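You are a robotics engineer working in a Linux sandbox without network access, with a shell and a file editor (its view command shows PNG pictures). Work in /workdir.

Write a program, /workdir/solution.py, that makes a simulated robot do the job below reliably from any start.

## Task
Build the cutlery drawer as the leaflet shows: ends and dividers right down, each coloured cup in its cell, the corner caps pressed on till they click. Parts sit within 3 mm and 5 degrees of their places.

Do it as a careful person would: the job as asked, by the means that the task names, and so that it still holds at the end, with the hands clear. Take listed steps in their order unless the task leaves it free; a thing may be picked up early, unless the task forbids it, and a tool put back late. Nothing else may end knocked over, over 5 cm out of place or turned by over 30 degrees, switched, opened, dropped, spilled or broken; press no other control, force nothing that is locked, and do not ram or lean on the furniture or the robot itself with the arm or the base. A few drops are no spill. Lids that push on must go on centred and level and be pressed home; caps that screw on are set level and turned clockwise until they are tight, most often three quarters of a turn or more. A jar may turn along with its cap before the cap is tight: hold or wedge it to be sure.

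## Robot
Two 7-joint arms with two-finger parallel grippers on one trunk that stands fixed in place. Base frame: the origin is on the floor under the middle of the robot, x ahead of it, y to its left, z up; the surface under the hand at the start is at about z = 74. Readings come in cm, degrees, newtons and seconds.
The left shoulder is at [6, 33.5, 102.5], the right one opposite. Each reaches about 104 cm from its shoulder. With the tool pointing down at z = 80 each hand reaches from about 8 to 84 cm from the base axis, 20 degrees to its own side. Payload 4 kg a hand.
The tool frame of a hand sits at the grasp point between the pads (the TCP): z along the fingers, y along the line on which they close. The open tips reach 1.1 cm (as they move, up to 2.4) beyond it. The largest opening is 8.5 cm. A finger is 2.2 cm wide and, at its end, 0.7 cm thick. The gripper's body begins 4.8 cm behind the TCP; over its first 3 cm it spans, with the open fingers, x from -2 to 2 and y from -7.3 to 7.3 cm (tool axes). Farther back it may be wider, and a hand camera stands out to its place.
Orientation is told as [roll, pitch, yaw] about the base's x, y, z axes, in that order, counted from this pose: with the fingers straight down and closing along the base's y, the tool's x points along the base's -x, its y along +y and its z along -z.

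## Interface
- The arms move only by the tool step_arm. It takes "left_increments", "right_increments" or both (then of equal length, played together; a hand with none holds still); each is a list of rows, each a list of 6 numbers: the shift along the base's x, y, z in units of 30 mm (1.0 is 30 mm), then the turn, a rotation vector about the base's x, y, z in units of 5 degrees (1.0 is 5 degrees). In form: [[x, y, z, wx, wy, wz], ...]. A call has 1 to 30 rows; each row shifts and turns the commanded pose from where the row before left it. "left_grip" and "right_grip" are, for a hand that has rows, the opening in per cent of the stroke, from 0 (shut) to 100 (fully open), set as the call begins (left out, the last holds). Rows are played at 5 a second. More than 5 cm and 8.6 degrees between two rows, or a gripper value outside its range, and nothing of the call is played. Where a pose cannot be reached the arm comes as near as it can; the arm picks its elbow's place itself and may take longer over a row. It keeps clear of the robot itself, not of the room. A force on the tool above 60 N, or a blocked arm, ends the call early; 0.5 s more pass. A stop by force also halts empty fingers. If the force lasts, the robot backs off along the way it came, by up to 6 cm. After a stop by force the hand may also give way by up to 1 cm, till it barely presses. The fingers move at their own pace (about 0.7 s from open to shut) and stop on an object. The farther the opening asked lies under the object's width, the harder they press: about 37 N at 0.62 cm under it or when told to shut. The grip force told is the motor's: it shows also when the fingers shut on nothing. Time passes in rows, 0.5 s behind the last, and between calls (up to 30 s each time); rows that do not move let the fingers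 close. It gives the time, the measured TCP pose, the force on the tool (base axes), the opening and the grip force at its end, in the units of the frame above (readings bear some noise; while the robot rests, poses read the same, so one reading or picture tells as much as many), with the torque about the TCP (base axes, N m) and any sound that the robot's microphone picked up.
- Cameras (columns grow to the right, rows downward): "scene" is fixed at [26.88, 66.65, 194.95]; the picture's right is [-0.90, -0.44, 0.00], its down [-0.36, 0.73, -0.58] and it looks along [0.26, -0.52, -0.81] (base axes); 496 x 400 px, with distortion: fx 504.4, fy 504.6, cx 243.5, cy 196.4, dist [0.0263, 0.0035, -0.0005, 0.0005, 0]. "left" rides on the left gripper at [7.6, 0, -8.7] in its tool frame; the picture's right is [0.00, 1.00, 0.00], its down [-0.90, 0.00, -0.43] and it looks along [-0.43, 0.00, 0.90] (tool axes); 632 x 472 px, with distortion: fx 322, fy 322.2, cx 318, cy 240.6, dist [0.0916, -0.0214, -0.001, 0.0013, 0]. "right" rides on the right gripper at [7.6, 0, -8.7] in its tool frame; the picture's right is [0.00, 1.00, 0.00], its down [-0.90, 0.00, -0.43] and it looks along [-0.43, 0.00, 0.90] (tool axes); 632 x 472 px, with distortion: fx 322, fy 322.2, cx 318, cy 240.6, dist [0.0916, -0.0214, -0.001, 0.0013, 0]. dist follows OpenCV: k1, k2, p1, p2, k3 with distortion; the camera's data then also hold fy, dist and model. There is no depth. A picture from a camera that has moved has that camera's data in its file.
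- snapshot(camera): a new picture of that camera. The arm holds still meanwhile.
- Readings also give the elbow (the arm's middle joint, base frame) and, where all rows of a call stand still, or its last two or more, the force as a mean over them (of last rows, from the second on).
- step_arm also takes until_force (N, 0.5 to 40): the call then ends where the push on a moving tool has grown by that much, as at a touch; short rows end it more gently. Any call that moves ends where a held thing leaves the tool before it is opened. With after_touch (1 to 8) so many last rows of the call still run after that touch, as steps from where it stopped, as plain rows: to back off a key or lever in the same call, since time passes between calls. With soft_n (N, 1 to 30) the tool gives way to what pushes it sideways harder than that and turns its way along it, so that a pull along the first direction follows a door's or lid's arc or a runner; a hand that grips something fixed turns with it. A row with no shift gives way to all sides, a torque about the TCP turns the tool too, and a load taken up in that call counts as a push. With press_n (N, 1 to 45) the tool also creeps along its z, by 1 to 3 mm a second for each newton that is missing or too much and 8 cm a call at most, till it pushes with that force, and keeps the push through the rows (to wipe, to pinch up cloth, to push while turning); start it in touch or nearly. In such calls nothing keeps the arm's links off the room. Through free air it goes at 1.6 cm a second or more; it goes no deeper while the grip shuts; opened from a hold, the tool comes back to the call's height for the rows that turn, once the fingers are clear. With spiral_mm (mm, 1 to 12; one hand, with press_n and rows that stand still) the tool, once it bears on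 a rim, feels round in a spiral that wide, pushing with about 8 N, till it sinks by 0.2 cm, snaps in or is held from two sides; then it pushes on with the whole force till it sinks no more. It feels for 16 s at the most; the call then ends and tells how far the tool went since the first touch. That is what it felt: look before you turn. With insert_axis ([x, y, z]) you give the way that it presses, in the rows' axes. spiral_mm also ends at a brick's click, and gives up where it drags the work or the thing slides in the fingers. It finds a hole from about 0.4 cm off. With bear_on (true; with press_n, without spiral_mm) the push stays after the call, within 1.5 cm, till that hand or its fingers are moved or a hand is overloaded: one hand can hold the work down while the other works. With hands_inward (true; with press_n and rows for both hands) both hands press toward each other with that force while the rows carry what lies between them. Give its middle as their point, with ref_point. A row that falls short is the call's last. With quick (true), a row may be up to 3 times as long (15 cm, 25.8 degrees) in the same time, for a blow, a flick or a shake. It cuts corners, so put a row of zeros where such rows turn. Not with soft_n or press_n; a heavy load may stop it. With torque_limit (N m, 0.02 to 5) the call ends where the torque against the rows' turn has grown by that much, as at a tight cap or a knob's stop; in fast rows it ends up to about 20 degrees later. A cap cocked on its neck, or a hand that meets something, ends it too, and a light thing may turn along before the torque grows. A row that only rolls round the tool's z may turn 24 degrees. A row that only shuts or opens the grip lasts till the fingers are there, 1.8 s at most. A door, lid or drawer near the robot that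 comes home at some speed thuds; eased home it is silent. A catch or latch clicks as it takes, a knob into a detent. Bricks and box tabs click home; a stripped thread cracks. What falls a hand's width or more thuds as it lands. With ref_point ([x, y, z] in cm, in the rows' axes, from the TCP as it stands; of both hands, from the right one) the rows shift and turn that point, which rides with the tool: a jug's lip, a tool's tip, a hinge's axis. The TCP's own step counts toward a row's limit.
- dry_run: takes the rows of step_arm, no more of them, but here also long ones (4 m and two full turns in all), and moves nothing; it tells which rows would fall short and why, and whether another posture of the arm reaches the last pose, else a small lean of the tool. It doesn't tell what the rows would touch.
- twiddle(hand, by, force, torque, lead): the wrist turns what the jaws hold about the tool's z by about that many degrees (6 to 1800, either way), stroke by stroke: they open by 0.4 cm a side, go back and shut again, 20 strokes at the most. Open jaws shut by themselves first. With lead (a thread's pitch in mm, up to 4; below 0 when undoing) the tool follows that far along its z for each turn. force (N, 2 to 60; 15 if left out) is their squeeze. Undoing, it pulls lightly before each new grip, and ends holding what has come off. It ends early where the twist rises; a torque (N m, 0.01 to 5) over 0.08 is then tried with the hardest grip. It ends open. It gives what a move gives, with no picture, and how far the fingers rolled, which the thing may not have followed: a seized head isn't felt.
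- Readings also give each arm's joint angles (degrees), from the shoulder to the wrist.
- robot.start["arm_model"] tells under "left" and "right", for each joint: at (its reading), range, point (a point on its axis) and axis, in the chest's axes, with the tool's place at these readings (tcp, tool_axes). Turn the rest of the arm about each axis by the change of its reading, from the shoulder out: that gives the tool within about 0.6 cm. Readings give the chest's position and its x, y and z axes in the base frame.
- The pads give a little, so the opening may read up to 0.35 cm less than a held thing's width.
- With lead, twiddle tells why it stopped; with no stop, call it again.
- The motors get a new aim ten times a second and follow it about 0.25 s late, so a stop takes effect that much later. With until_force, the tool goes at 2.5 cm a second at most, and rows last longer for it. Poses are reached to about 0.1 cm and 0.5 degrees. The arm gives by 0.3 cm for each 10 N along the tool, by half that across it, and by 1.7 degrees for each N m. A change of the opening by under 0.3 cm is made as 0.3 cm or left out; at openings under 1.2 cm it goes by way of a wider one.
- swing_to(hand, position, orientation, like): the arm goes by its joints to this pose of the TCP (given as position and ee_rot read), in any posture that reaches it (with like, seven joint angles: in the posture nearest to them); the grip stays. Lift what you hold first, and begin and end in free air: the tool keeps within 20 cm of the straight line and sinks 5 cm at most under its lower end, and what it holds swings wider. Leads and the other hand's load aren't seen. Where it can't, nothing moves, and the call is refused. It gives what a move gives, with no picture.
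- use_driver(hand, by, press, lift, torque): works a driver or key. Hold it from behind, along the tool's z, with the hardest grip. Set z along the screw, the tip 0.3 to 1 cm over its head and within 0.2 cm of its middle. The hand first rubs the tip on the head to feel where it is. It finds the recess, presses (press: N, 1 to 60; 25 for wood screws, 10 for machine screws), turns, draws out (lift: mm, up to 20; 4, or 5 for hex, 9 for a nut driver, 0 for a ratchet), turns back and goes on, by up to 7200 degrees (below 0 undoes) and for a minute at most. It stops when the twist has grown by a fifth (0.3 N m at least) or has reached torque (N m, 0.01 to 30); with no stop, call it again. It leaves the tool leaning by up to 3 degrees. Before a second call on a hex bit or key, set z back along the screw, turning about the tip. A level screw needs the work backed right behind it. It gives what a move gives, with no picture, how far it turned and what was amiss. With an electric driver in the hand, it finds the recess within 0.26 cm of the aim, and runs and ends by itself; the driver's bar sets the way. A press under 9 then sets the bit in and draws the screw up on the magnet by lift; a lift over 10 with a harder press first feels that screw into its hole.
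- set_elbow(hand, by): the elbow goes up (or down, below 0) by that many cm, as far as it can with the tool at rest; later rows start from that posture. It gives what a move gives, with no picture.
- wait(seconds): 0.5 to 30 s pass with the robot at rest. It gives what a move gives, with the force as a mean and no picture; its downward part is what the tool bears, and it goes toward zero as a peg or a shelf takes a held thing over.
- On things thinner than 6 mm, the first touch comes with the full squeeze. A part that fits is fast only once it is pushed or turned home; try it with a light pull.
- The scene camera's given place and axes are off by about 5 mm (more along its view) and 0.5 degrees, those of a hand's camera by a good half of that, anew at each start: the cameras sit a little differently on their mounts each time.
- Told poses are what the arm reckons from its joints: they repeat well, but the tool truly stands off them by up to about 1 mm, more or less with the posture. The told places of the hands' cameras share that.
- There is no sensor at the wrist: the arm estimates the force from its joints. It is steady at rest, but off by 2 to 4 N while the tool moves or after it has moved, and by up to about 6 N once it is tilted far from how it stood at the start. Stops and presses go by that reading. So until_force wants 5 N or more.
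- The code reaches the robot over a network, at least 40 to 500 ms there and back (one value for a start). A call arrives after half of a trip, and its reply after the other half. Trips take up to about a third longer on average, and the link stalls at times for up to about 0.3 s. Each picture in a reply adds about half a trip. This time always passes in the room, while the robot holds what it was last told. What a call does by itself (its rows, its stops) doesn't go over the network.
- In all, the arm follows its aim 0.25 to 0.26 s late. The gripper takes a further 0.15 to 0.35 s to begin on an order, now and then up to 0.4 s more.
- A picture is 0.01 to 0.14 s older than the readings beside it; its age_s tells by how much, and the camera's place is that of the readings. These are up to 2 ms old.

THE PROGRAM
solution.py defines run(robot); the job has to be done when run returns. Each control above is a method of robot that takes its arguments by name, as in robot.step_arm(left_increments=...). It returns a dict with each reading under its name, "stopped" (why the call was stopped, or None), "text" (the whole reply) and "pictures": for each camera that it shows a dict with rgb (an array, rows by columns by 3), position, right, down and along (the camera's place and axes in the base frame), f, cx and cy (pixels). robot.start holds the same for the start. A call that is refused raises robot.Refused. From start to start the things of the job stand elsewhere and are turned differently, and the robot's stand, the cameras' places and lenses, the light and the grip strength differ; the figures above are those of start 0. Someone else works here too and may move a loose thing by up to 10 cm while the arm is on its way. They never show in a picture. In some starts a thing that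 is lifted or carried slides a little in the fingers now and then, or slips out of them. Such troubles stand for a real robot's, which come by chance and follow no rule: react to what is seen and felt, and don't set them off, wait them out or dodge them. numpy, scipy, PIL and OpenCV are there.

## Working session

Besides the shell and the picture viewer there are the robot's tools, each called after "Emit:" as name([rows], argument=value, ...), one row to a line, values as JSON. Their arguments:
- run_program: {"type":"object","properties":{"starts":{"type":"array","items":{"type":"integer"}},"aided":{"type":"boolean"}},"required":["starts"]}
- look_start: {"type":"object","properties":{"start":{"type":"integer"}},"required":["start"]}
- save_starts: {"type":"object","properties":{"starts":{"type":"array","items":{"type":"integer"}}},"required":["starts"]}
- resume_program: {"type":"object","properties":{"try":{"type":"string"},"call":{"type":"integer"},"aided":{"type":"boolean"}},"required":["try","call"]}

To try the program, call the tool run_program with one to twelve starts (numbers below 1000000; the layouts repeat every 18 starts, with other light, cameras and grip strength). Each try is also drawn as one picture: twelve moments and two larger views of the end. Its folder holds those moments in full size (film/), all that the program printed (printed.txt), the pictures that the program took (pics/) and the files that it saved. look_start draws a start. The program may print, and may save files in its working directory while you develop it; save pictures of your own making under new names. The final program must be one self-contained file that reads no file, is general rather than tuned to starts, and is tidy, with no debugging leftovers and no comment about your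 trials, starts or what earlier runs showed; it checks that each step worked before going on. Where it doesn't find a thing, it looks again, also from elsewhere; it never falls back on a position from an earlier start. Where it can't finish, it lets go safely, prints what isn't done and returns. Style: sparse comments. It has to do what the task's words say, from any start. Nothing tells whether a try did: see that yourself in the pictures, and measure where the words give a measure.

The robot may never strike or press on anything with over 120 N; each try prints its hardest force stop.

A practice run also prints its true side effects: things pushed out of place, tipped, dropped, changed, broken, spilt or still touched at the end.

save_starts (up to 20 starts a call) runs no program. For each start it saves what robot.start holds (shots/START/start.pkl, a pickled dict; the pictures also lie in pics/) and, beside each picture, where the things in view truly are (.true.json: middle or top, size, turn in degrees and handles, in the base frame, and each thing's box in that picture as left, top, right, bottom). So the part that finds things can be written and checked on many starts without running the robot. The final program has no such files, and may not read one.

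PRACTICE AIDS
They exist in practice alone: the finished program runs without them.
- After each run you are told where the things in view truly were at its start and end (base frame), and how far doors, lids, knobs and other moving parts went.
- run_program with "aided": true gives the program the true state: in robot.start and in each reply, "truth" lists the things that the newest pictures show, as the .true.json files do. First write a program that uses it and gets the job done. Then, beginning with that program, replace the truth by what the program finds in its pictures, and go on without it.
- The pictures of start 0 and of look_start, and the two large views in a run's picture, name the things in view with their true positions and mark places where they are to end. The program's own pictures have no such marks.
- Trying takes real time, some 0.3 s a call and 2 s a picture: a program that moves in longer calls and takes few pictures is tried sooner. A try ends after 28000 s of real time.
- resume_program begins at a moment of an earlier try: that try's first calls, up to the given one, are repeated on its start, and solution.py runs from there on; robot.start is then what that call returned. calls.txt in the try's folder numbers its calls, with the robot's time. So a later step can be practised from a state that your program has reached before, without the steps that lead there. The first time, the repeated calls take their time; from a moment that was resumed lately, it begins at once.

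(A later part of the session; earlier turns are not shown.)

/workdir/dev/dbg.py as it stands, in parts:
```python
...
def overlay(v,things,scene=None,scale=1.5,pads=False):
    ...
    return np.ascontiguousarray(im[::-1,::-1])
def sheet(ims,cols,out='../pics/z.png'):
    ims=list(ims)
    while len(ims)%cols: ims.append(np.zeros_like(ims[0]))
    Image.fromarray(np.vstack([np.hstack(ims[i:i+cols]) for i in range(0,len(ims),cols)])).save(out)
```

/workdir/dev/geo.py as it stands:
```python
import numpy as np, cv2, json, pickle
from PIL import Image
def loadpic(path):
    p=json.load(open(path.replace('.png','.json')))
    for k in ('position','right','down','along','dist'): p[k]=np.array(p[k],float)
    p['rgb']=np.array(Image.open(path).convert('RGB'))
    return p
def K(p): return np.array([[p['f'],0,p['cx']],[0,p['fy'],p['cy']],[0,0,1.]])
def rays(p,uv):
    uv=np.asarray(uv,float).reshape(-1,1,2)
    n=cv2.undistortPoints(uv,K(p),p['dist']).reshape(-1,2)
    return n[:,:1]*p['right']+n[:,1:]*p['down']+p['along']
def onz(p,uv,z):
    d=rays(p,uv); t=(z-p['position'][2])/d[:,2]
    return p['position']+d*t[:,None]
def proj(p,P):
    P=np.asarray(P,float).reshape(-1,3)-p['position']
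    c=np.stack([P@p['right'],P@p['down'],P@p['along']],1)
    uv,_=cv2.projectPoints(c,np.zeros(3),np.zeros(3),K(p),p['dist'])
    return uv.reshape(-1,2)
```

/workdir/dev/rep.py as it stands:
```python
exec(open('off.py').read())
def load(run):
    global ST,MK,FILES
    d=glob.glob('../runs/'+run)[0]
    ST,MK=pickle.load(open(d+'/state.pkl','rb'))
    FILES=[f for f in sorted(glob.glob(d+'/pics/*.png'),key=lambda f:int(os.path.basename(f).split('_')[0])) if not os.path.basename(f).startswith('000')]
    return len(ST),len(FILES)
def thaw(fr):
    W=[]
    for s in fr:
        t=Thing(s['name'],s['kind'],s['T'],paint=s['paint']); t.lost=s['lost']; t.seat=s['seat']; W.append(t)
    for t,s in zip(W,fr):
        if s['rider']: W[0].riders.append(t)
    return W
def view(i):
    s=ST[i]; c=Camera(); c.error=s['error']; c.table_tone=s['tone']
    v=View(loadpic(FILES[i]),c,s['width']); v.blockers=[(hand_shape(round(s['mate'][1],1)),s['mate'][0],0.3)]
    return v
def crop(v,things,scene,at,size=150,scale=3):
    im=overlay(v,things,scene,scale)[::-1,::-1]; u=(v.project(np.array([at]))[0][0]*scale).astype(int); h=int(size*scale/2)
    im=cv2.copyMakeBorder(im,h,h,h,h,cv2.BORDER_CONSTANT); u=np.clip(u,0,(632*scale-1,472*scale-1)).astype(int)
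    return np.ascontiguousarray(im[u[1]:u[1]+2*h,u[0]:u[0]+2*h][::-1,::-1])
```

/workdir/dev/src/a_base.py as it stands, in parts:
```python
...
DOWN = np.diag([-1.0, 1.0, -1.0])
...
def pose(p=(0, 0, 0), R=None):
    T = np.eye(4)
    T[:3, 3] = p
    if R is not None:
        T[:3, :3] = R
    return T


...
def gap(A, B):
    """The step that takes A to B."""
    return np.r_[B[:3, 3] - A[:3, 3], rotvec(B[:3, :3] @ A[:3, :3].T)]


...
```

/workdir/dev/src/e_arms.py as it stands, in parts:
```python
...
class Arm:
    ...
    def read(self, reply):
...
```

View /workdir/runs/061_start140/film.png

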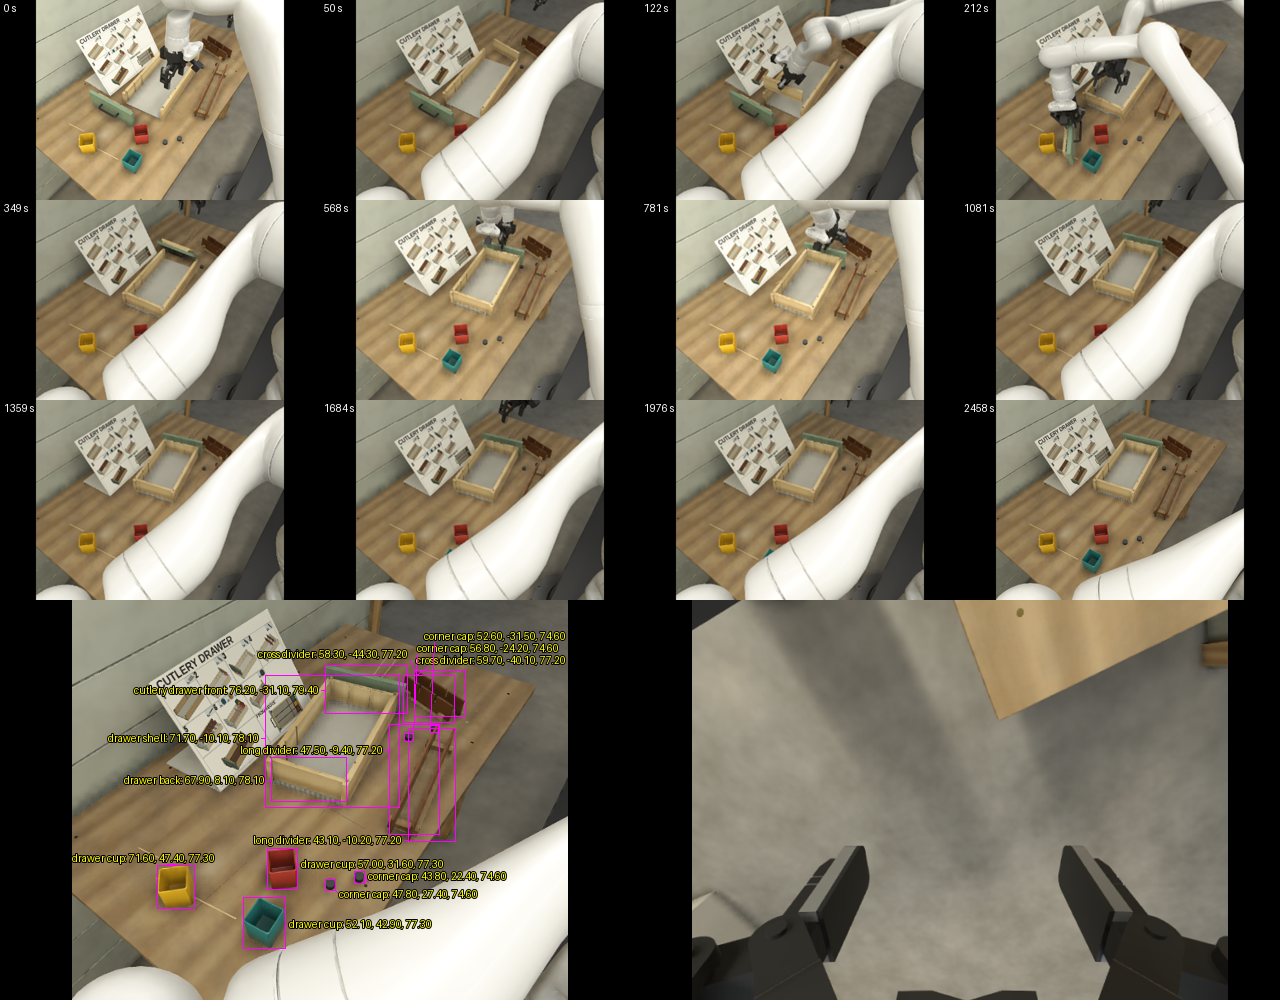

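```bash
cd /workdir/runs; sed -n '176,$p' 061_start140/log.txt | grep -v "in hand\|^   at \|seen .* shell" | sed 's/cannot follow \(left\|right\).*/cannot \1/' | uniq -c | cut -c6-175 | head -40; grep -n "seen .* shell" 061_start140/log.txt | tail -7; cd ../dev; cat dbg.py; cat > z9.py <<'EOF'
exec(open('rep.py').read())
print(load('061_start140'))
ims=[]
for i in (31,32,33,36,37,70):
    v=view(i); W=thaw(ST[i]['things'])
    im=overlay(v,[W[0],W[2]],[t for t in W if t.T is not None],1); im=np.ascontiguousarray(im); cv2.putText(im,str(i),(5,20),0,0.7,(255,0,0),2); ims.append(im)
cv2.imwrite('../pics/z.png',np.vstack([np.hstack(ims[i:i+2]) for i in range(0,len(ims),2)])[...,::-1])
print(ST[32]['hold'], gap(ST[32]['hold'],pose(R=DOWN)))
EOF
python3 z9.py
```

```text
 1 !! the front does not go in
 1 == 6 the front clock 711.7 cpu 359 mem 228 261
 1  plan the front 3.03 right seat 1.6 [ 69.44 -20.78  74.79]
 1 !! the front does not go in
 1 == 7 the front clock 809.8 cpu 394 mem 228 261
 1     right 825.7 stopped in row 5 (right hand): force  [-0.2 -3.  -1.1] 1.67
 1    down [-0.22 -0.36  3.94 -1.57  0.52  1.81]
 1    search 173 5 front 0.0
 1    search 178 10 front 0.0
 1     elbow off right 1022.5 [ 12.7   -0.69 128.6 ] [ 22.35 -14.65 136.38] [  80.1   50.8   76.7   66.4  -34.2   99.6 -104.4] [ 42.5    0.41 101.11]
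 1     elbow off right 1029.7 [ 21.58 -13.   136.1 ] [ 19.84 -30.85 142.15] [ 54.6  36.2  83.6  78.8 -19.9  88.4 -65.9] [ 50.37 -34.34 109.09]
 1    search 190 22 front 0.0
 1    search 195 5 front 0.0
 1    search 200 10 front 0.0
 1     elbow off right 1248.3 [ 12.41   1.19 126.2 ] [ 21.67 -18.08 138.38] [ 81.4  54.8  91.1  75.  -39.9 100.  -90.3] [ 43.37  -5.11 101.03]
 1     elbow off right 1255.4 [ 23.9  -14.9  135.99] [ 19.92 -32.6  142.2 ] [ 47.7  36.3  84.1  79.  -21.2  86.  -58.7] [ 51.2  -40.   109.07]
 1    search 212 22 front 0.0
 1 !! the front is not to be found
 1 == 8 the front clock 1259.6 cpu 1579 mem 290 374
 1     elbow off right 1313.0 [ 37.41 -25.4  129.38] [ 29.66 -40.02 136.69] [ 15.4  49.3  71.6  69.6 -68.5  91.1 -87.6] [ 67.38 -39.78 100.43]
 1    search 217 5 front 0.0
 1    search 222 10 front 0.0
 1     elbow off right 1473.8 [  9.32   1.9  125.81] [ 19.41 -19.54 139.86] [ 86.6  55.5  97.   81.4 -40.5 100.2 -87.1] [ 40.29  -6.11 101.21]
 1     elbow off right 1480.9 [ 22.47 -14.19 136.39] [ 17.37 -33.05 143.01] [ 51.4  35.5  89.9  84.  -21.4  85.2 -55.2] [ 48.27 -40.91 109.05]
 1    search 234 22 front 0.0
 1 !! the front is not to be found
 1 == 9 the front clock 1484.9 cpu 2157 mem 291 374
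 1     elbow off right 1538.2 [ 37.47 -25.1  129.21] [ 29.53 -40.02 136.77] [ 15.9  49.7  72.8  70.1 -69.2  91.6 -87.4] [ 67.24 -39.84 100.44]
 1    search 239 5 front 0.0
 1    search 244 10 front 0.0
 1     elbow off right 1698.9 [ 15.99   1.6  124.2 ] [ 24.52 -13.53 134.58] [ 75.7  58.   86.8  59.  -44.7 106.8 -99.9] [ 45.7    1.04 101.21]
 1     elbow off right 1706.0 [ 25.1  -12.42 133.8 ] [ 22.92 -30.34 140.9 ] [ 49.4  41.   83.7  72.  -25.4  92.1 -64.5] [ 53.7  -33.89 109.04]
 1    search 256 22 front 0.0
 1 !! the front is not to be found
 1 == 10 the front clock 1710.3 cpu 2735 mem 284 374
 1     elbow off right 1763.4 [ 37.49 -25.09 129.29] [ 29.56 -40.05 136.74] [ 15.7  49.6  72.2  70.3 -69.   90.9 -87.3] [ 67.33 -39.84 100.24]
 1    search 261 5 front 0.0
 1    search 266 10 front 0.0
 1     elbow off right 1925.0 [ 17.42   1.29 124.11] [ 25.37 -12.75 133.56] [  73.4   58.2   84.7   55.2  -44.8  107.9 -101.7] [ 46.54   1.72 101.18]
 1     elbow off right 1932.2 [ 26.12 -11.61 132.61] [ 23.65 -30.   140.54] [ 49.   43.4  86.1  70.  -28.7  94.2 -63.3] [ 54.51 -33.09 109.06]
143:   seen 96 shell [66.78 -2.59 74.02] 100.92 0.9
146:   seen 98 shell [66.8  -2.61 74.01] 100.9 0.93
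149:   seen 100 shell [66.78 -2.6  74.02] 100.89 0.91
185:   seen 132 shell [66.14 -2.32 74.01] 100.64 0.96
188:   seen 134 shell [66.11 -2.32 74.  ] 100.69 0.96
191:   seen 136 shell [66.13 -2.32 74.01] 100.7 0.96
275:   seen 324 shell [64.29 -1.4  73.99] 98.11 0.09
import glob,pickle,os,json,sys,time
from PIL import Image
from geo import loadpic
np.set_printoptions(precision=3,suppress=True,linewidth=170)
def overlay(v,things,scene=None,scale=1.5,pads=False):
    im=cv2.resize(v.picture['rgb'],None,fx=scale,fy=scale,interpolation=cv2.INTER_CUBIC)
    for t in list(things)+[Thing('p','pads',moved(v.tool,v.error))]*pads:
        P,D,W=outline(v,t,scene or things)
        if len(P)<1: continue
        G,r,g,s=edge_terms(v,P,D,np.full(len(P),2.)); u=v.project(P)[0]
        for a,rr,gg,w in zip(u,r,g,W):
            if w<0.25: continue
            col=(0,0,255) if gg<12 else (0,255,0) if abs(rr)<0.7 else (255,0,0)
            cv2.circle(im,tuple(np.round(((a+.5)*scale-.5)*8).astype(int)),7,col,-1,cv2.LINE_AA,3)
    return np.ascontiguousarray(im[::-1,::-1])
def sheet(ims,cols,out='../pics/z.png'):
    ims=list(ims)
    while len(ims)%cols: ims.append(np.zeros_like(ims[0]))
    Image.fromarray(np.vstack([np.hstack(ims[i:i+cols]) for i in range(0,len(ims),cols)])).save(out)
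(325, 325)
[[ 0.     1.     0.    -2.3  ]
 [ 0.707  0.    -0.707  0.604]
 [-0.707  0.    -0.707  9.457]
 [ 0.     0.     0.     1.   ]] [ 2.3   -0.604 -9.457 35.176 35.176 84.923]
```

View /workdir/pics/z.png

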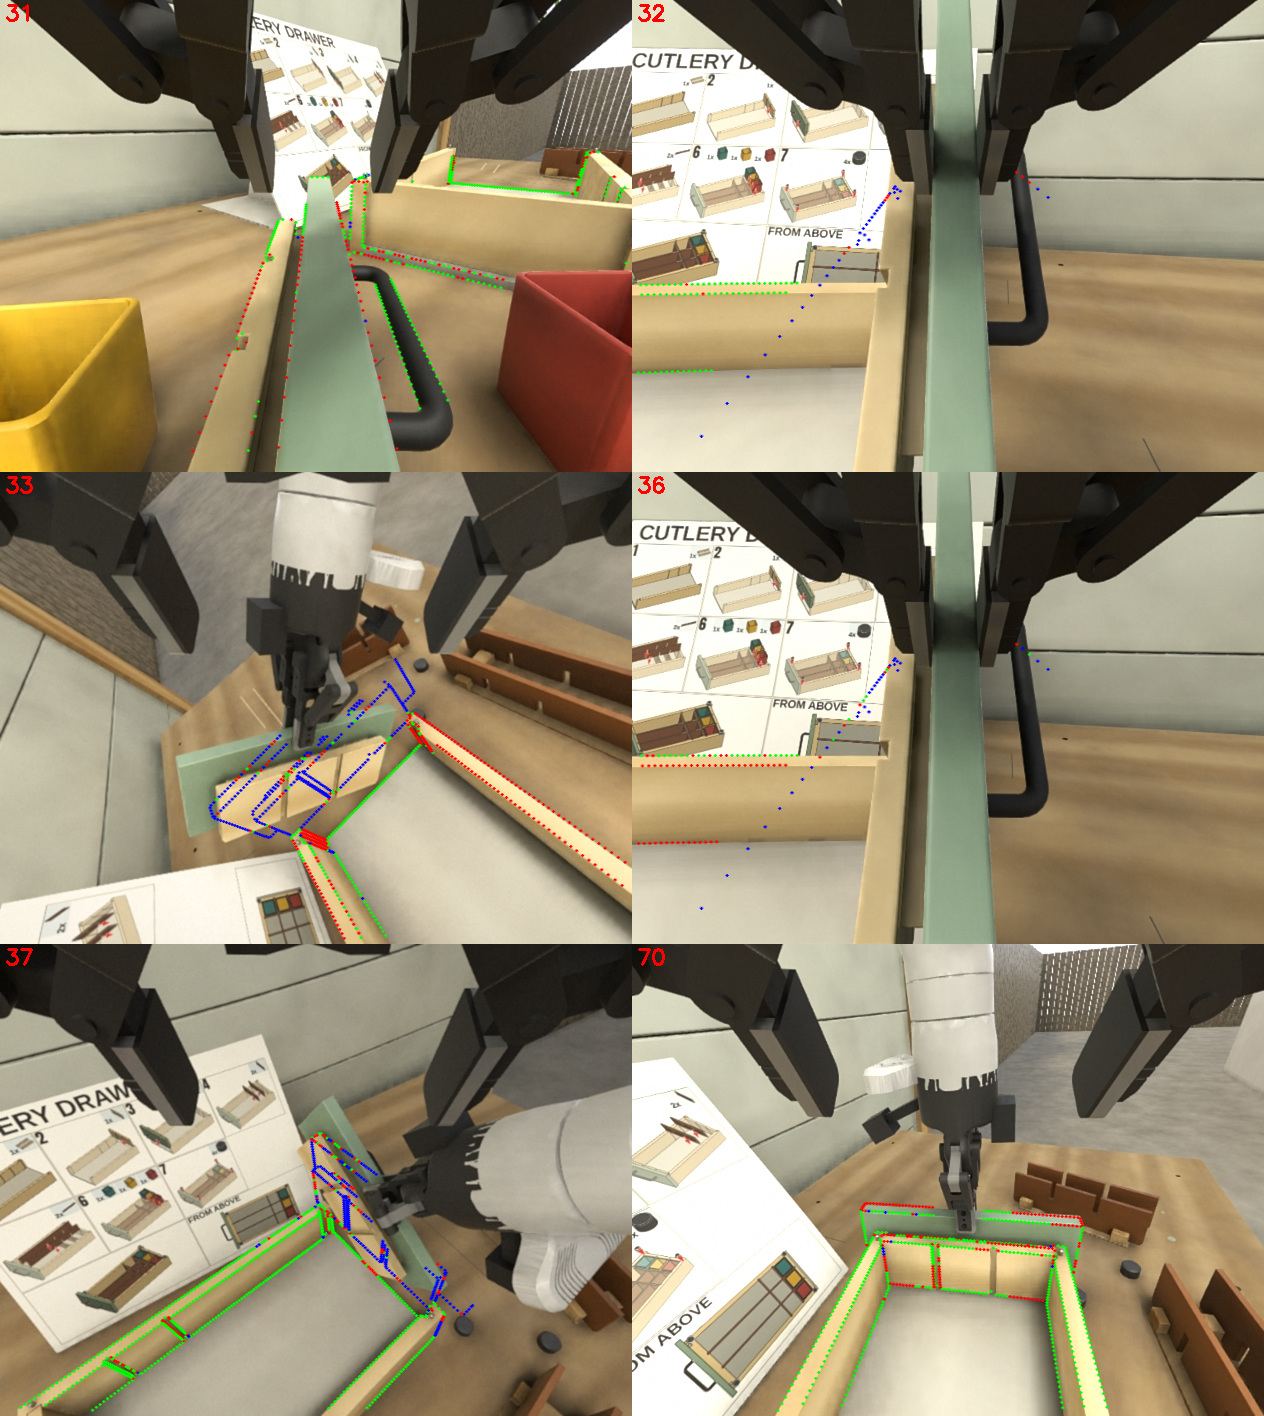

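```bash
cd /workdir/dev; wc -l src/*.py; cat src/g_job.py
```

```text
    82 src/a_base.py
   204 src/b_shapes.py
   273 src/c_fit.py
   403 src/d_find.py
   361 src/e_arms.py
   258 src/f_plan.py
   607 src/g_job.py
  2188 total
# ---------------------------------------------------------------- the job

AREA = ((18, 102), (-74, 66))
# target, heading, elevation and distance of the left hand's views; the right hand's are their mirror images
SURVEY = (((64, 12, 78), 15, 58, 44), ((54, 36, 76), 75, 66, 42), ((62, 30, 76), 180, 88, 43),
          ((42, 6, 75), -90, 80, 36), ((60, 12, 78), -90, 60, 44), ((50, 42, 75), -90, 82, 44))
PARTS = [("front", "front")] + [(paint + " cup", paint) for paint in CUPS] + [("long divider", "long")] * 2 \
    + [("cross divider", "cross")] * 2 + [("back", "back")] + [("corner cap", "cap")] * 4
SEARCH = ((0, 62), (90, 58), (-90, 58), (180, 82), (45, 42), (-45, 42))
# sideways tries when a part catches on its way in
NUDGES = [(0, 0), (0, 0), (0.2, 0), (-0.2, 0), (0, 0.2), (0, -0.2), (0.38, 0), (-0.38, 0), (0, 0.38), (0, -0.38)]
VANTAGES = np.array([viewing((0, 0, 0), *way) for way in
                     np.random.default_rng(0).uniform((0, 22, 25, -45, -20), (360, 66, 50, 45, 20), (4000, 5))])
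SEATED, TRIES = 0.2, 12
AT_SEAT = {False: (0.3, 0.3, 0.3, 2.0, 2.0, 2.0), True: (0.3, 0.3, 0.3, 2.0, 2.0, 0.1)}


class Step:
    def __init__(self, name, paint, seat):
        self.name, self.paint, self.seat, self.part = name, paint, seat, None
        self.clicked, self.done = False, False


def steps_of(cups):
    return ([Step("the back", "back", shift(END_AT, 0, FLOOR) @ HALF_TURN), Step("the front", "front", shift(-END_AT, 0, FLOOR))]
            + [Step("a cross divider", "cross", shift(x, 0, FLOOR) @ turn(z=90)) for x in CROSS_AT[::-1]]
            + [Step("a long divider", "long", shift(0, y, FLOOR)) for y in (LONG_AT, -LONG_AT)]
            + [Step(f"the {paint} cup", paint, shift(15.1, y, FLOOR)) for paint, y in zip(cups, (6.4, 0, -6.4))]
            + [Step("a corner cap", "cap", shift(x, y, RIM)) for x in (PIN_X, -PIN_X) for y in (PIN_Y, -PIN_Y)])


def feet(thing):
    """The corners of the foot that goes into the seat."""
    if thing.kind == "cap":
        return np.zeros((1, 3))
    if thing.kind == "front":
        return np.array([(0, -9.65, 0), (0, 9.65, 0)])
    return thing.shape.corners[::2]


def press_spots(thing):
    """Where a fingertip may push a part down."""
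    top = np.array(EDGES[thing.kind][0].point, float)
    if thing.kind == "cup":
        return [top + rot(Z * 90 * k) @ X * 2.67 for k in range(4)]
    along = np.cross(EDGES[thing.kind][0].closing, Z) * (8.7 if thing.kind == "long" else 1.5)
    return [top + along, top - along]


def offset_from(thing, T):
    """How far the foot is above that pose, at most and at least, and how far beside it."""
    miss = apply(thing.T, feet(thing)) - apply(T, feet(thing))
    return miss[:, 2].max(), miss[:, 2].min(), np.linalg.norm(miss[:, :2], axis=1).max()


class Builder:
    def __init__(self, robot):
        self.things = []
        self.arms = [Arm(robot, hand, self.things) for hand in HANDS]
        self.arms[0].mate, self.arms[1].mate = self.arms[::-1]
        self.shell, self.steps, self.missing = None, [], []
        self.table = np.zeros((230, 230), np.uint8)

    def scene(self):
        return [t for t in self.things if not t.lost]

    def sweep(self, nudge=(0, 0, 0), swing=0):
        """Pictures of the whole table."""
        views = []
        for arm in self.arms:
            side = SIDE[arm.hand]
            arm.mate.park()
            for target, heading, elevation, distance in SURVEY:
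                with contextlib.suppress(Trouble):
                    T = viewing(np.add(target, nudge) * (1, side, 1), (heading + swing) * side, elevation, distance)
                    arm.travel(within_reach(arm.hand, T), OPEN)
                    views.append(arm.look())
        self.arms[1].park()
        return views

    def survey(self):
        self.shell = Thing("shell", "shell", None)
        leaflet = Thing("leaflet", "leaflet")
        parts = [Thing(name, "cup" if paint in CUPS else paint, None, paint=paint) for name, paint in PARTS]
        views, cups = [], None
        for nudge, swing in (((0, 0, 0), 0), ((-7, 6, 0), 25), ((4, -6, 0), -20)):
            views += self.sweep(nudge, swing)
            for view in views:
                if not view.camera.error.any():
                    find_pads(view)
                    fit([view], [], reaches=(3, 2), calibrate=True)
            learn_table(views)
            if not self.things and find(views, self.shell, [shift(z=TABLE)], [], AREA):
                fit(views, [self.shell], reaches=(4, 3, 2), calibrate=True)
                self.things += [self.shell, leaflet]
            if not self.things:
                continue
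            find_leaflet(views, leaflet, self.shell)
            for part in parts:
                rest = shift(z=TABLE + 0.5 * (part.kind in ("long", "cross")))
                if part not in self.things and find(views, part, [rest], self.things, AREA):
                    self.things.append(part)
            cups = read_plan(views, leaflet, self.things)
            if cups and all(part in self.things for part in parts):
                break
        if not cups:
            raise Trouble("the shell or the leaflet is not to be found")
        for kind, name in (("long", "long stand"), ("cross", "short stand")):
            dividers = [t for t in self.things if t.kind == kind]
            if dividers:
                self.things.append(Thing(name, name, None))
                find_stand(views, self.things[-1], dividers, self.things[:-1])
        fit(views, [t for t in self.things if t.kind in DABS], self.things, (3, 2, 2), calibrate=True)
        for t in self.things: dbg("found", t.name, t.T[:3, 3], yaw_of(t.T), evidence(views, t, self.things)[1])  # dbg
        dbg("cams", cups, [a.camera.error for a in self.arms])  # dbg
        corners = np.vstack([apply(t.T, t.shape.corners) for t in self.things if t is not leaflet])
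        cv2.fillConvexPoly(self.table, cv2.convexHull(np.int32(np.c_[cells(corners)[::-1]])), 1)
        self.things += [part for part in parts if part not in self.things]
        self.steps = steps_of(cups)

    def watch(self, arm, thing, depth=0.0, skip=0):
        """Takes the arm's camera to where it best pins down a thing, also once the other hand has lowered it."""
        mate, scene = arm.mate, self.scene()
        poses = pose(apply(thing.T, thing.shape.middle) - Z * depth / 2) @ VANTAGES
        taken = np.r_[balls(mate.hand, mate.T, mate.elbow), balls(mate.hand, raised(mate.T, -depth))]
        clear = (T for T in poses[strain(arm.hand, poses) < 3] if ball_gap(balls(arm.hand, T), taken) > 4.5)
        poses = [T for T in itertools.islice(clear, 110) if arm.room([T], OPEN) > 2.5]
        costs = np.array([strain(arm.hand, T) for T in poses])

        def doubts(what):
            own = insight(mate.imagine(mate.T), what, scene) if mate.load else 0
            return np.array([doubt(own + insight(arm.imagine(T), what, scene), what) for T in poses])

        for sunk in {0, depth}:
            slack = mate.slack() if mate.load else thing.loosened(AT_SEAT[thing.kind == "cap"])
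            with mate.supposed_at(raised(mate.T, -sunk)), slack:
                costs = costs + 4 * np.log(doubts(thing) + (doubts(self.shell) if sunk < depth else 0) + 0.01)
        if DEBUG: self.ranked = [(costs[i], poses[i]) for i in np.argsort(costs)]; return  # dbg
        return any(arm.visit(poses[i]) for i in np.argsort(costs)[skip:skip + 12])

    def known(self, thing):
        return [t for t in self.scene() if t is not thing and t not in thing.riders]

    def search(self, thing):
        """Looks for a lost thing round where it last was, and then all over the table."""
        last, views, free = thing.T, [], [arm for arm in self.arms if not arm.load]
        thing.strayed = True

        def look_through(area, high):
            rests = [shift(z=TABLE)] if thing is self.shell else tumbles(thing, high)
            mark = find(views, thing, rests, self.known(thing), area, 12, thing is not self.shell) if len(views) > 1 else 0
            dbg("   search", len(STATES) - 1, len(views), thing.name, mark, *([apply(thing.T, thing.shape.middle), yaw_of(thing.T), tilt_of(thing.T)] if mark else []))  # dbg
            if mark and thing.kind == "back" and last is not None:
                thing.T = min((thing.T, flips(thing)[1]), key=lambda T: norm(gap(last, T)[3:]) + tilt_of(T))
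            thing.T = thing.T if mark else last
            return mark

        for arm in self.arms:
            if arm.load:
                with contextlib.suppress(Trouble):
                    arm.travel(within_reach(arm.hand, pose((48, 38 * SIDE[arm.hand], arm.T[2, 3] + 3), arm.T[:3, :3])))
        if last is not None:
            centre = np.r_[apply(last, thing.shape.middle)[:2], TABLE + 2]
            for arm in sorted(free, key=lambda a: norm(SHOULDER[a.hand] - centre)):
                arm.mate.park()
                views += [arm.look() for way in SEARCH if arm.visit(within_reach(arm.hand, viewing(centre, *way, 37)))]
                follow_knocks(views, self.known(thing), apply(shift(z=TABLE - last[2, 3]) @ last, thing.shape.skin[::9]))
                if look_through(centre[:2, None] + (-24, 24), len(views) > len(SEARCH)) > 0.75:
                    return
        if thing.lost and len(free) > 1:
            views += self.sweep(np.random.default_rng(len(thing.mishaps)).uniform(-5, 5, 3) * (1, 1, 0))
            look_through(AREA, True)
        if thing.lost:
            thing.mishaps.append(np.eye(4))

    def confirm(self, views, thing, steady=True):
        before = thing.T
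        if sum(len(outline(view, thing, self.scene())[0]) for view in views) < 12:
            return
        mark = track(views, thing, self.scene(), steady=steady)
        dbg("   seen", len(STATES) - 1, thing.name, thing.T[:3, 3], yaw_of(thing.T), mark)  # dbg
        if mark < ENOUGH.get(thing.kind, 0.5) - 0.1:
            thing.T, thing.lost = before, True
            raise Trouble(f"the {thing.name} is not where it was")

    def close_on(self, arm, thing, grasp):
        arm.grip(max(0, grasp.width - (0.45 if thing.kind == "cup" else 0.8)))
        dbg("   gripped", arm.width, grasp.width)  # dbg
        if not -0.45 < arm.width - grasp.width < 0.3:
            raise Trouble(f"the grip on the {thing.name} failed")

    def pick(self, move, thing):
        arm, grasp = move.arm, move.grasp
        thing.T = move.start
        width = opening(thing.T @ grasp.T, grasp, self.known(thing))
        thing.mishaps.append(thing.T @ grasp.T)
        arm.mate.park()
        arm.travel(backed_off(thing.T @ grasp.T, 11), OPEN)
        self.confirm([arm.look()], thing)
        if thing.strayed and thing.kind in MOUTHS and turned_over([arm.last_view], thing, self.known(thing)):
            raise Trouble(f"the {thing.name} lies the other way round")
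        try:
            near = backed_off(thing.T @ grasp.T, max(grasp.depth, 1) + 1.2)
            arm.play([arm.T] * 2 + between(arm.T, near, 1.5), width, until_force=8)
            self.confirm([arm.look()], thing)
            tool = thing.T @ grasp.T
            above = backed_off(tool, grasp.depth + 0.8)
            arm.play(between(arm.T, above, 0.5) + between(above, tool, 0.45) + [tool], until_force=7)
            dbg("   round", gap(arm.T, tool))  # dbg
            if norm(gap(arm.T, tool)[:3]) > 0.35:
                raise Trouble(f"the fingers do not get round the {thing.name}")
            self.close_on(arm, thing, grasp)
        except Trouble:
            arm.grip(width)
            arm.line(backed_off(arm.T, grasp.depth + 2), 1.0)
            thing.lost = True
            raise
        thing.mishaps.pop()
        arm.take(thing, grasp)
        arm.line(backed_off(arm.T, 2.5), 0.8)

    def measure(self, arm, watched, play=0.0):
        """Finds the load in the fingers, and the shell if it has that much play, as the holding arm reckons."""
        thing, views = arm.load, [arm.look()] + ([arm.mate.look()] if watched else [])
        views[-1].sway, views[0].sway = (0.1, 0.1), (0.005, 0.005)
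        shell, scene, before = self.shell, self.scene(), thing.T
        if thing.kind == "cap":
            thing.T, frame, spans = arm.T @ inv(arm.grasp.T), pose(thing.T[:3, 3]), (0, 0, 1.0, 0, 0, 0)
        else:
            frame, spans = arm.T @ shift(z=1), (1.0, 0, 1.4, 0, 8, 0)
        with arm.slack(), shell.loosened((play, play, 0.1, 0.12, 0.12, 4 * play)):
            shell.T = standing(*shell.T[:2, 3], yaw_of(shell.T))
            if play > 0.5:
                self.confirm(views, shell, False)
            elif play:
                best_fit(views, [shell], scene)
            mark = track(views, thing, scene, frame, spans)
            best_fit(views, [thing] + [shell] * bool(play), scene)
        if mark < 0.5 and thing.kind != "cap":
            thing.T = before
            feel_around(views, thing, scene, frame, steps_within(thing, (0.6, 0, 0, 60, 0, 0)))
            grope(views, thing, scene)
            mark = evidence(views, thing, scene)[1] * (clearance(apply(frame, [Z * 0]), [thing]) < 1)
            dbg("   groped", mark)  # dbg
        dbg("   in hand", mark, gap(before, thing.T), views[-1].error, shell.T[:3, 3])  # dbg
        if mark < 0.35:
            thing.T = before
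            if thing.kind != "cap":
                raise Trouble(f"the {thing.name} is not to be seen in the fingers")
        arm.hold = inv(thing.T) @ arm.T

    def set_in(self, arm, place):
        """Lowers the load to a pose in the shell's axes, stage by stage under both cameras."""
        thing, nudges, goal = arm.load, iter(NUDGES[1:]), place
        entry = (PIN_TOP if thing.kind == "cap" else RIM) - goal[2, 3]
        stages = {"cap": (-0.9,), "cup": (entry - 2, 0), "long": (entry - 0.9, 3.1, 1.6, -0.35)}
        stages = stages.get(thing.kind, (entry - 0.9, 2.5, -0.35))
        stopped, guided, tolerance, was, balks = False, False, 0.11, np.inf, 0

        def aim(height):
            T = raised(self.shell.T @ goal, height)
            if guided:
                T[:2, 3] = thing.T[:2, 3] + np.clip(T[:2, 3] - thing.T[:2, 3], -0.1, 0.1)
            return T @ arm.hold

        def on_pin():
            return "snap" in arm.heard or offset_from(thing, self.shell.T @ goal)[0] < 0.3

        arm.travel(aim(entry + arm.headroom() + 0.4))
        watched = self.watch(arm.mate, thing, entry + arm.headroom() - 0.2, 3 * len(thing.mishaps) - 3)
        for _ in range(26):
            # between its walls a part cannot be beside its place, whatever the little that shows of the shell says
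            guided = thing.kind != "cap" and offset_from(thing, self.shell.T @ goal)[0] < entry - 0.5
            self.measure(arm, watched, 0.1 if guided else 1.0)
            high, low, aside = offset_from(thing, self.shell.T @ goal)
< truncated lines 285-321 >
...n
        raise Trouble(f"the {thing.name} does not go in")

    def let_go(self, arm):
        arm.load = None
        arm.grip(arm.grasp.width + LET_GO)
        clear = raised(arm.T, arm.grasp.depth + 1)
        arm.play(between(arm.T, clear, 0.8) + between(clear, within_reach(arm.hand, raised(arm.T, 9)), 2))

    def put_down(self, arm, T):
        thing = arm.load
        arm.travel(raised(T, arm.headroom() + 0.7 + arm.fumbles) @ arm.hold)
        if thing.kind not in ROUND:
            with contextlib.suppress(Trouble):
                self.measure(arm, self.watch(arm.mate, thing))
        if thing.lost:
            raise Trouble(f"the {thing.name} slipped out")
        if not arm.line(raised(T, 1.0) @ arm.hold, 0.45, until_force=8):
            arm.line(raised(T, -0.3) @ arm.hold, 0.15, until_force=6)
        dbg("   down", gap(T, thing.T))  # dbg
        if not arm.grasp.seats:
            arm.line(raised(arm.T, 0.25), 0.15)
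        self.let_go(arm)
        thing.T, thing.lost = T, bool(not arm.grasp.seats or tilt_of(T) > 1)

    def set_aside(self, arm):
        """Frees a hand of its load: at a clear place, or else right where it is."""
        thing = arm.load
        move = Planner(self.arms, thing).put_away(self.table)
        if move.cost < np.inf and arm.fumbles < 5:
            self.put_down(arm, move.goal)
        else:
            arm.line(within_reach(arm.hand, raised(arm.T, TABLE - arm.T[2, 3])), 0.3, until_force=7)
            self.let_go(arm)
        thing.lost = True

    def hand_over(self, giver, T, grasp):
        """Passes the load to the other hand."""
        thing, taker = giver.load, giver.mate
        taker.park()
        giver.travel(T @ giver.hold)
        taker.travel(thing.T @ grasp.T @ shift(z=-10), OPEN)
        width = grasp.width + SLACKS[0]
        try:
            self.measure(giver, True)
            tool = thing.T @ grasp.T
            if norm(gap(T, thing.T)[3:]) > 20:
                raise Trouble(f"the {thing.name} has turned in the fingers")
            taker.play([taker.T] * 3 + between(taker.T, tool @ shift(z=-grasp.depth - 2), 1.2), width, until_force=8)
            taker.line(tool, 0.5, until_force=7)
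            dbg("   round", gap(taker.T, tool))  # dbg
            if norm(gap(taker.T, tool)[:3]) > 0.5:
                raise Trouble(f"the fingers do not get round the {thing.name}")
            self.close_on(taker, thing, grasp)
        except Trouble:
            taker.grip(width)
            taker.line(T @ grasp.T @ shift(z=-10), 1.2)
            raise
        giver.load = None
        taker.take(thing, grasp)
        giver.grip(giver.grasp.width + 1.5)
        giver.line(giver.T @ shift(z=-10), 1.2)
        giver.park()

    def inspect(self, views, thing, seat):
        """Finds a part at its seat; tells how far above and beside it it is."""
        shell, scene = self.shell, self.scene()
        for view in views:
            view.sway = (0.07, 0.07)
        with shell.loosened((1, 1, 0.1, 0.12, 0.12, 4)), thing.loosened(AT_SEAT[thing.kind == "cap"]):
            self.confirm(views, shell, False)
            thing.T = shell.T @ seat
            mark = track(views, thing, scene, thing.T, (0.4, 0.4, 2.2 if thing.kind == "cup" else 1.2, 0, 0, 0))
            best_fit(views, [shell, thing], scene)
        high, _, aside = offset_from(thing, shell.T @ seat)
        dbg("   inspect", thing.name, mark, high, aside, gap(shell.T @ seat, thing.T))  # dbg
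        return (high, aside) if mark > 0.35 else (np.inf, np.inf)

    def bear_on(self, arm, touch, forces):
        """Pushes down at a pose, harder each time, till there is a click or the tips slide; gives the push."""
        arm.play([arm.T] * 3 + between(arm.T, raised(touch, 0.9), 1.0) + [raised(touch, 0.9)], 0)
        idle = arm.force
        arm.line(raised(touch, -0.8), 0.15, until_force=8)
        dbg("   touched", gap(touch, arm.T)[:3], arm.force)  # dbg
        for force in forces:
            slid = gap(touch, arm.T)
            over = "snap" in arm.heard or norm(slid[:2]) > 0.4 or slid[2] < -2.5
            if over or arm.play([arm.T] * 8, press_n=force, insert_axis=[0, 0, -1]):
                break
            dbg("   pressed", force, gap(touch, arm.T)[:3], arm.force)  # dbg
        push = idle - arm.force
        arm.line(raised(arm.T, 1.8), 0.6)
        return push

    def fingertips(self, thing, points):
        """The arm, and its pose about a point, with which the shut fingertips best reach these points of a thing."""
        options = []
        ways = itertools.product(self.arms, range(0, 360, 90), (0, 12, 18, 24, 32), range(-45, 46, 15))
        for arm, twist, lean, heading in ways:
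            R = rot(Z * heading) @ rot(Y * -lean) @ rot(Z * twist) @ DOWN
            hold = pose(R=R) @ shift(*-np.r_[np.clip(-R[2, :2] / 0.15, -1, 1) * (0.95, 0.6), tip_reach(0)])
            cost = max(effort(arm, pose(point) @ hold, thing.mishaps) for point in points)
            options.append((cost - 4 * R[2, 1] ** 2 + lean / 10 + 0.3 * arm.parked(), arm, hold))
        for cost, arm, hold in sorted(options, key=lambda o: o[0]):
            if cost < np.inf and all(fits_in(pose(point) @ hold, ((0, 0), (0, 3)), self.known(thing), 0.2) for point in points):
                return arm, hold
        raise Trouble(f"the fingertips cannot get at the {thing.name}")

    def rake(self, thing):
        """Draws a part that the fingers cannot get round away from what it lies against."""
        points = apply(thing.T, thing.shape.skin)
        crowd = cv2.GaussianBlur(terrain(self.known(thing)) - TABLE, (0, 0), 2) - cv2.GaussianBlur(0.3 * self.table, (0, 0), 6)
        ways = sorted((rot(Z * heading) @ X * 3.5 for heading in range(0, 360, 15)),
                      key=lambda way: crowd[cells(points + way / 2)].sum() + crowd[cells(points + way)].sum())
        way = ways[2 * (len(thing.mishaps) // 3 % 4)]
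        plumb = apply(thing.T, thing.shape.middle) + np.arange(0, 10, 0.1)[:, None] * Z
        inside = apply(inv(thing.T), plumb)
        spot = plumb[((inside > thing.shape.lo) & (inside < thing.shape.hi)).all(1)][-1]
        thing.mishaps.append(pose(spot))
        arm, hold = self.fingertips(thing, [spot, spot + way])
        arm.travel(pose(spot + Z * 5) @ hold, 0)
        arm.line(pose(spot - Z * 2) @ hold, 0.2, until_force=6)
        dbg("   rake", spot, way, gap(pose(spot) @ hold, arm.T), arm.force)  # dbg
        arm.line(pose(way) @ arm.T, 0.25, press_n=7, insert_axis=[0, 0, -1])
        dbg("   raked", gap(pose(spot) @ hold, arm.T), arm.force)  # dbg
        arm.line(raised(arm.T, 7), 0.8)

    def press(self, thing, spot, forces):
        """Pushes down on a spot of a part with the shut fingertips; tells whether it clicked."""
        arm, hold = self.fingertips(thing, [apply(thing.T, spot)])
        thing.mishaps.append(pose(apply(thing.T, spot)) @ hold)
        arm.travel(pose(apply(thing.T, spot) + Z * 7) @ hold, 4.5)
        self.confirm([arm.look()], self.shell)
        touch, arm.heard = pose(apply(thing.T, spot)) @ hold, ""
        if thing.kind == "cap" and hold[2, 2] > -0.99:
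            # a tip's edge tilts the cap unless the arm's slanting push is aimed through the pin
            push = self.bear_on(arm, shift(*-0.4 * unit(hold[:2, 2])) @ touch, (15,))
            slant = push[:2] / max(-push[2], 10)
            touch = shift(*-unit(slant) * min(norm(slant), 0.55)) @ touch
            dbg("   slant", slant)  # dbg
        if "snap" not in arm.heard:
            self.bear_on(arm, touch, forces)
        arm.line(within_reach(arm.hand, raised(touch, 8)))
        arm.grip(OPEN)
        return "snap" in arm.heard

    def next_move(self, step):
        """The part to use for a step, and what to do with it first."""
        for thing in self.things:
            wanted = thing.T is not None and thing not in self.missing or thing is self.shell
            if thing.lost and len(thing.mishaps) < 12 and wanted:
                self.search(thing)
                self.missing += [thing] * thing.lost
        if self.shell.lost:
            raise Trouble("the shell is not to be found")
        loose = [t for t in self.things if t.paint == step.paint and t.seat is None]
        strays = [t for t in loose if t.strayed and not t.lost and len(t.mishaps) < 5]
        loose, seat = [arm.load for arm in self.arms if arm.load] or strays or loose, self.shell.T @ step.seat
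        if all(t.lost for t in loose):
            self.search(loose[0])
        planners, goals = [Planner(self.arms, t) for t in loose if not t.lost], release_poses(loose[0], seat)
        if not planners:
            raise Trouble(f"the {loose[0].name} is not to be found")
        move, planner = min(((p.plan(goals, self.table), p) for p in planners),
                            key=lambda m: m[0].cost + norm(gap(m[1].thing.T, seat)[:2]) / 15 * (step.paint == "cap"))
        if move.cost == np.inf and planner.holder:
            move = planner.put_away(self.table)
        dbg(" plan", step.name, move.cost, move.arm.hand, move.end, move.grasp.width, move.goal is not None and move.goal[:3, 3])  # dbg
        if move.cost == np.inf:
            if planner.thing.strayed and not planner.holder:
                with contextlib.suppress(Trouble):
                    self.rake(planner.thing)
            planner.thing.lost = not planner.holder
            raise Trouble(f"there is no way to bring the {planner.thing.name} to its place")
        return planner.thing, move

    def bring(self, step):
        """Gets a part to the step's seat, with fresh grips on the way if one grip cannot do."""
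        for _ in range(7):
            thing, move = self.next_move(step)
            arm, place = move.arm, inv(self.shell.T) @ move.goal
            if not arm.load:
                self.pick(move, thing)
            thing.mishaps.append(move.goal @ arm.hold)
            arm.heard = ""
            if move.end == "seat":
                self.set_in(arm, place)
                self.let_go(arm)
            elif move.end == "table":
                self.put_down(arm, move.goal)
            else:
                self.hand_over(arm, move.goal, move.onward)
            thing.mishaps.pop()
            if move.end == "seat":
                step.part, step.clicked = thing, "snap" in arm.heard
                step.seat = thing.seat = min(alike(thing, step.seat), key=lambda T: norm(gap(T, place)[3:]))
                self.shell.riders.append(thing)
                return
        raise Trouble(f"the {thing.name} does not get to its place")

    def settle(self, step):
        """Makes sure that the step's part is right down, and a cap clicked on."""
        thing = step.part
        for attempt in range(4):
            near = [arm for arm in self.arms if not arm.parked()]
            if attempt or not near:
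                near = [arm for arm in self.arms if self.watch(arm, thing, skip=2 * attempt)]
            high, aside = self.inspect([arm.look() for arm in near], thing, step.seat)
            if high < np.inf:
                thing.seat = inv(self.shell.T) @ thing.T
            if high < (0.45 if thing.kind == "cap" else SEATED) and aside < 0.3 and (thing.kind != "cap" or step.clicked):
                thing.seat = thing.seat if thing.kind == "cup" else step.seat
                thing.T, step.done = self.shell.T @ thing.seat, True
                return
            if thing.kind == "cap" and high < 0.45 and aside < 0.4:
                thing.seat = raised(step.seat, 0.1)
                step.clicked = self.press(thing, Z * 1.3, (24, 31, 38, 45))
            elif attempt and thing.kind != "cap" and high < 2.5 and aside < 0.5:
                self.press(thing, max(press_spots(thing), key=lambda spot: apply(thing.T, spot)[2]), (8 + 6 * attempt,))
            elif attempt:
                break
        if thing.kind == "cap" and high < 0.45 and aside < 0.3:
            raise Trouble(f"the {thing.name} has not clicked")
        self.shell.riders.remove(thing)
        step.part, thing.seat, thing.lost = None, None, True
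        raise Trouble(f"the {thing.name} is not in its place")

    def carry_out(self, step):
        for _ in range(TRIES):
            checkpoint(self, step)  # dbg
            try:
                if self.shell.lost:
                    self.search(self.shell)
                for arm in self.arms:
                    if arm.load and (arm.fumbles > 2 or arm.load.paint != step.paint):
                        self.set_aside(arm)
                if not step.part:
                    self.bring(step)
                self.settle(step)
                return True
            except FAULTS as trouble:
                print(f"Trying again with {step.name}: {trouble}.")
                dbg("!!", trouble if isinstance(trouble, Trouble) else __import__("traceback").format_exc())  # dbg
                for arm in self.arms:
                    arm.fumbles += 1
        return False

    def build(self):
        for step in self.steps:
            if not step.done and not self.carry_out(step) and step.paint in ("back", "front", "cross", "long"):
                break

    def withdraw(self):
        """Puts down what is still held and takes both hands away."""
        for arm in self.arms * 6:
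            with contextlib.suppress(*FAULTS):
                if arm.load:
                    arm.fumbles += 1
                    self.set_aside(arm)
        for arm in self.arms:
            with contextlib.suppress(Trouble):
                arm.park()

    def review(self):
        """A last look at the whole drawer; tells whether a part has to be seen to again."""
        views = []
        for arm in self.arms:
            side = SIDE[arm.hand]
            poses = [viewing(self.shell.T[:3, 3] + (0, aside * side, 6), heading * side, elevation, 46)
                     for aside, heading, elevation in itertools.product((15, 20), (-10, 15, 35), (45, 55))]
            if any(map(arm.visit, sorted(poses, key=lambda T: strain(arm.hand, T)))):
                views.append(arm.look())
        self.confirm(views, self.shell, False)
        for step in self.steps: dbg("   review", step.name, step.done and np.round(evidence(views, step.part, self.scene()), 2))  # dbg
        amiss = [step for step in self.steps if step.done and evidence(views, step.part, self.scene())[0] < -12]
        for step in amiss:
            step.done = False
        return bool(amiss)


def run(robot):
    builder = Builder(robot)
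    try:
        builder.survey()
        builder.build()
        builder.withdraw()
        if builder.review():
            builder.build()
            builder.withdraw()
    except FAULTS as trouble:
        print(f"Not done: {trouble}.")
        dbg("!!", __import__("traceback").format_exc())  # dbg
        builder.withdraw()
    for step in builder.steps:
        if not step.done:
            print(f"Not done: {step.name} is not in its place.")
```

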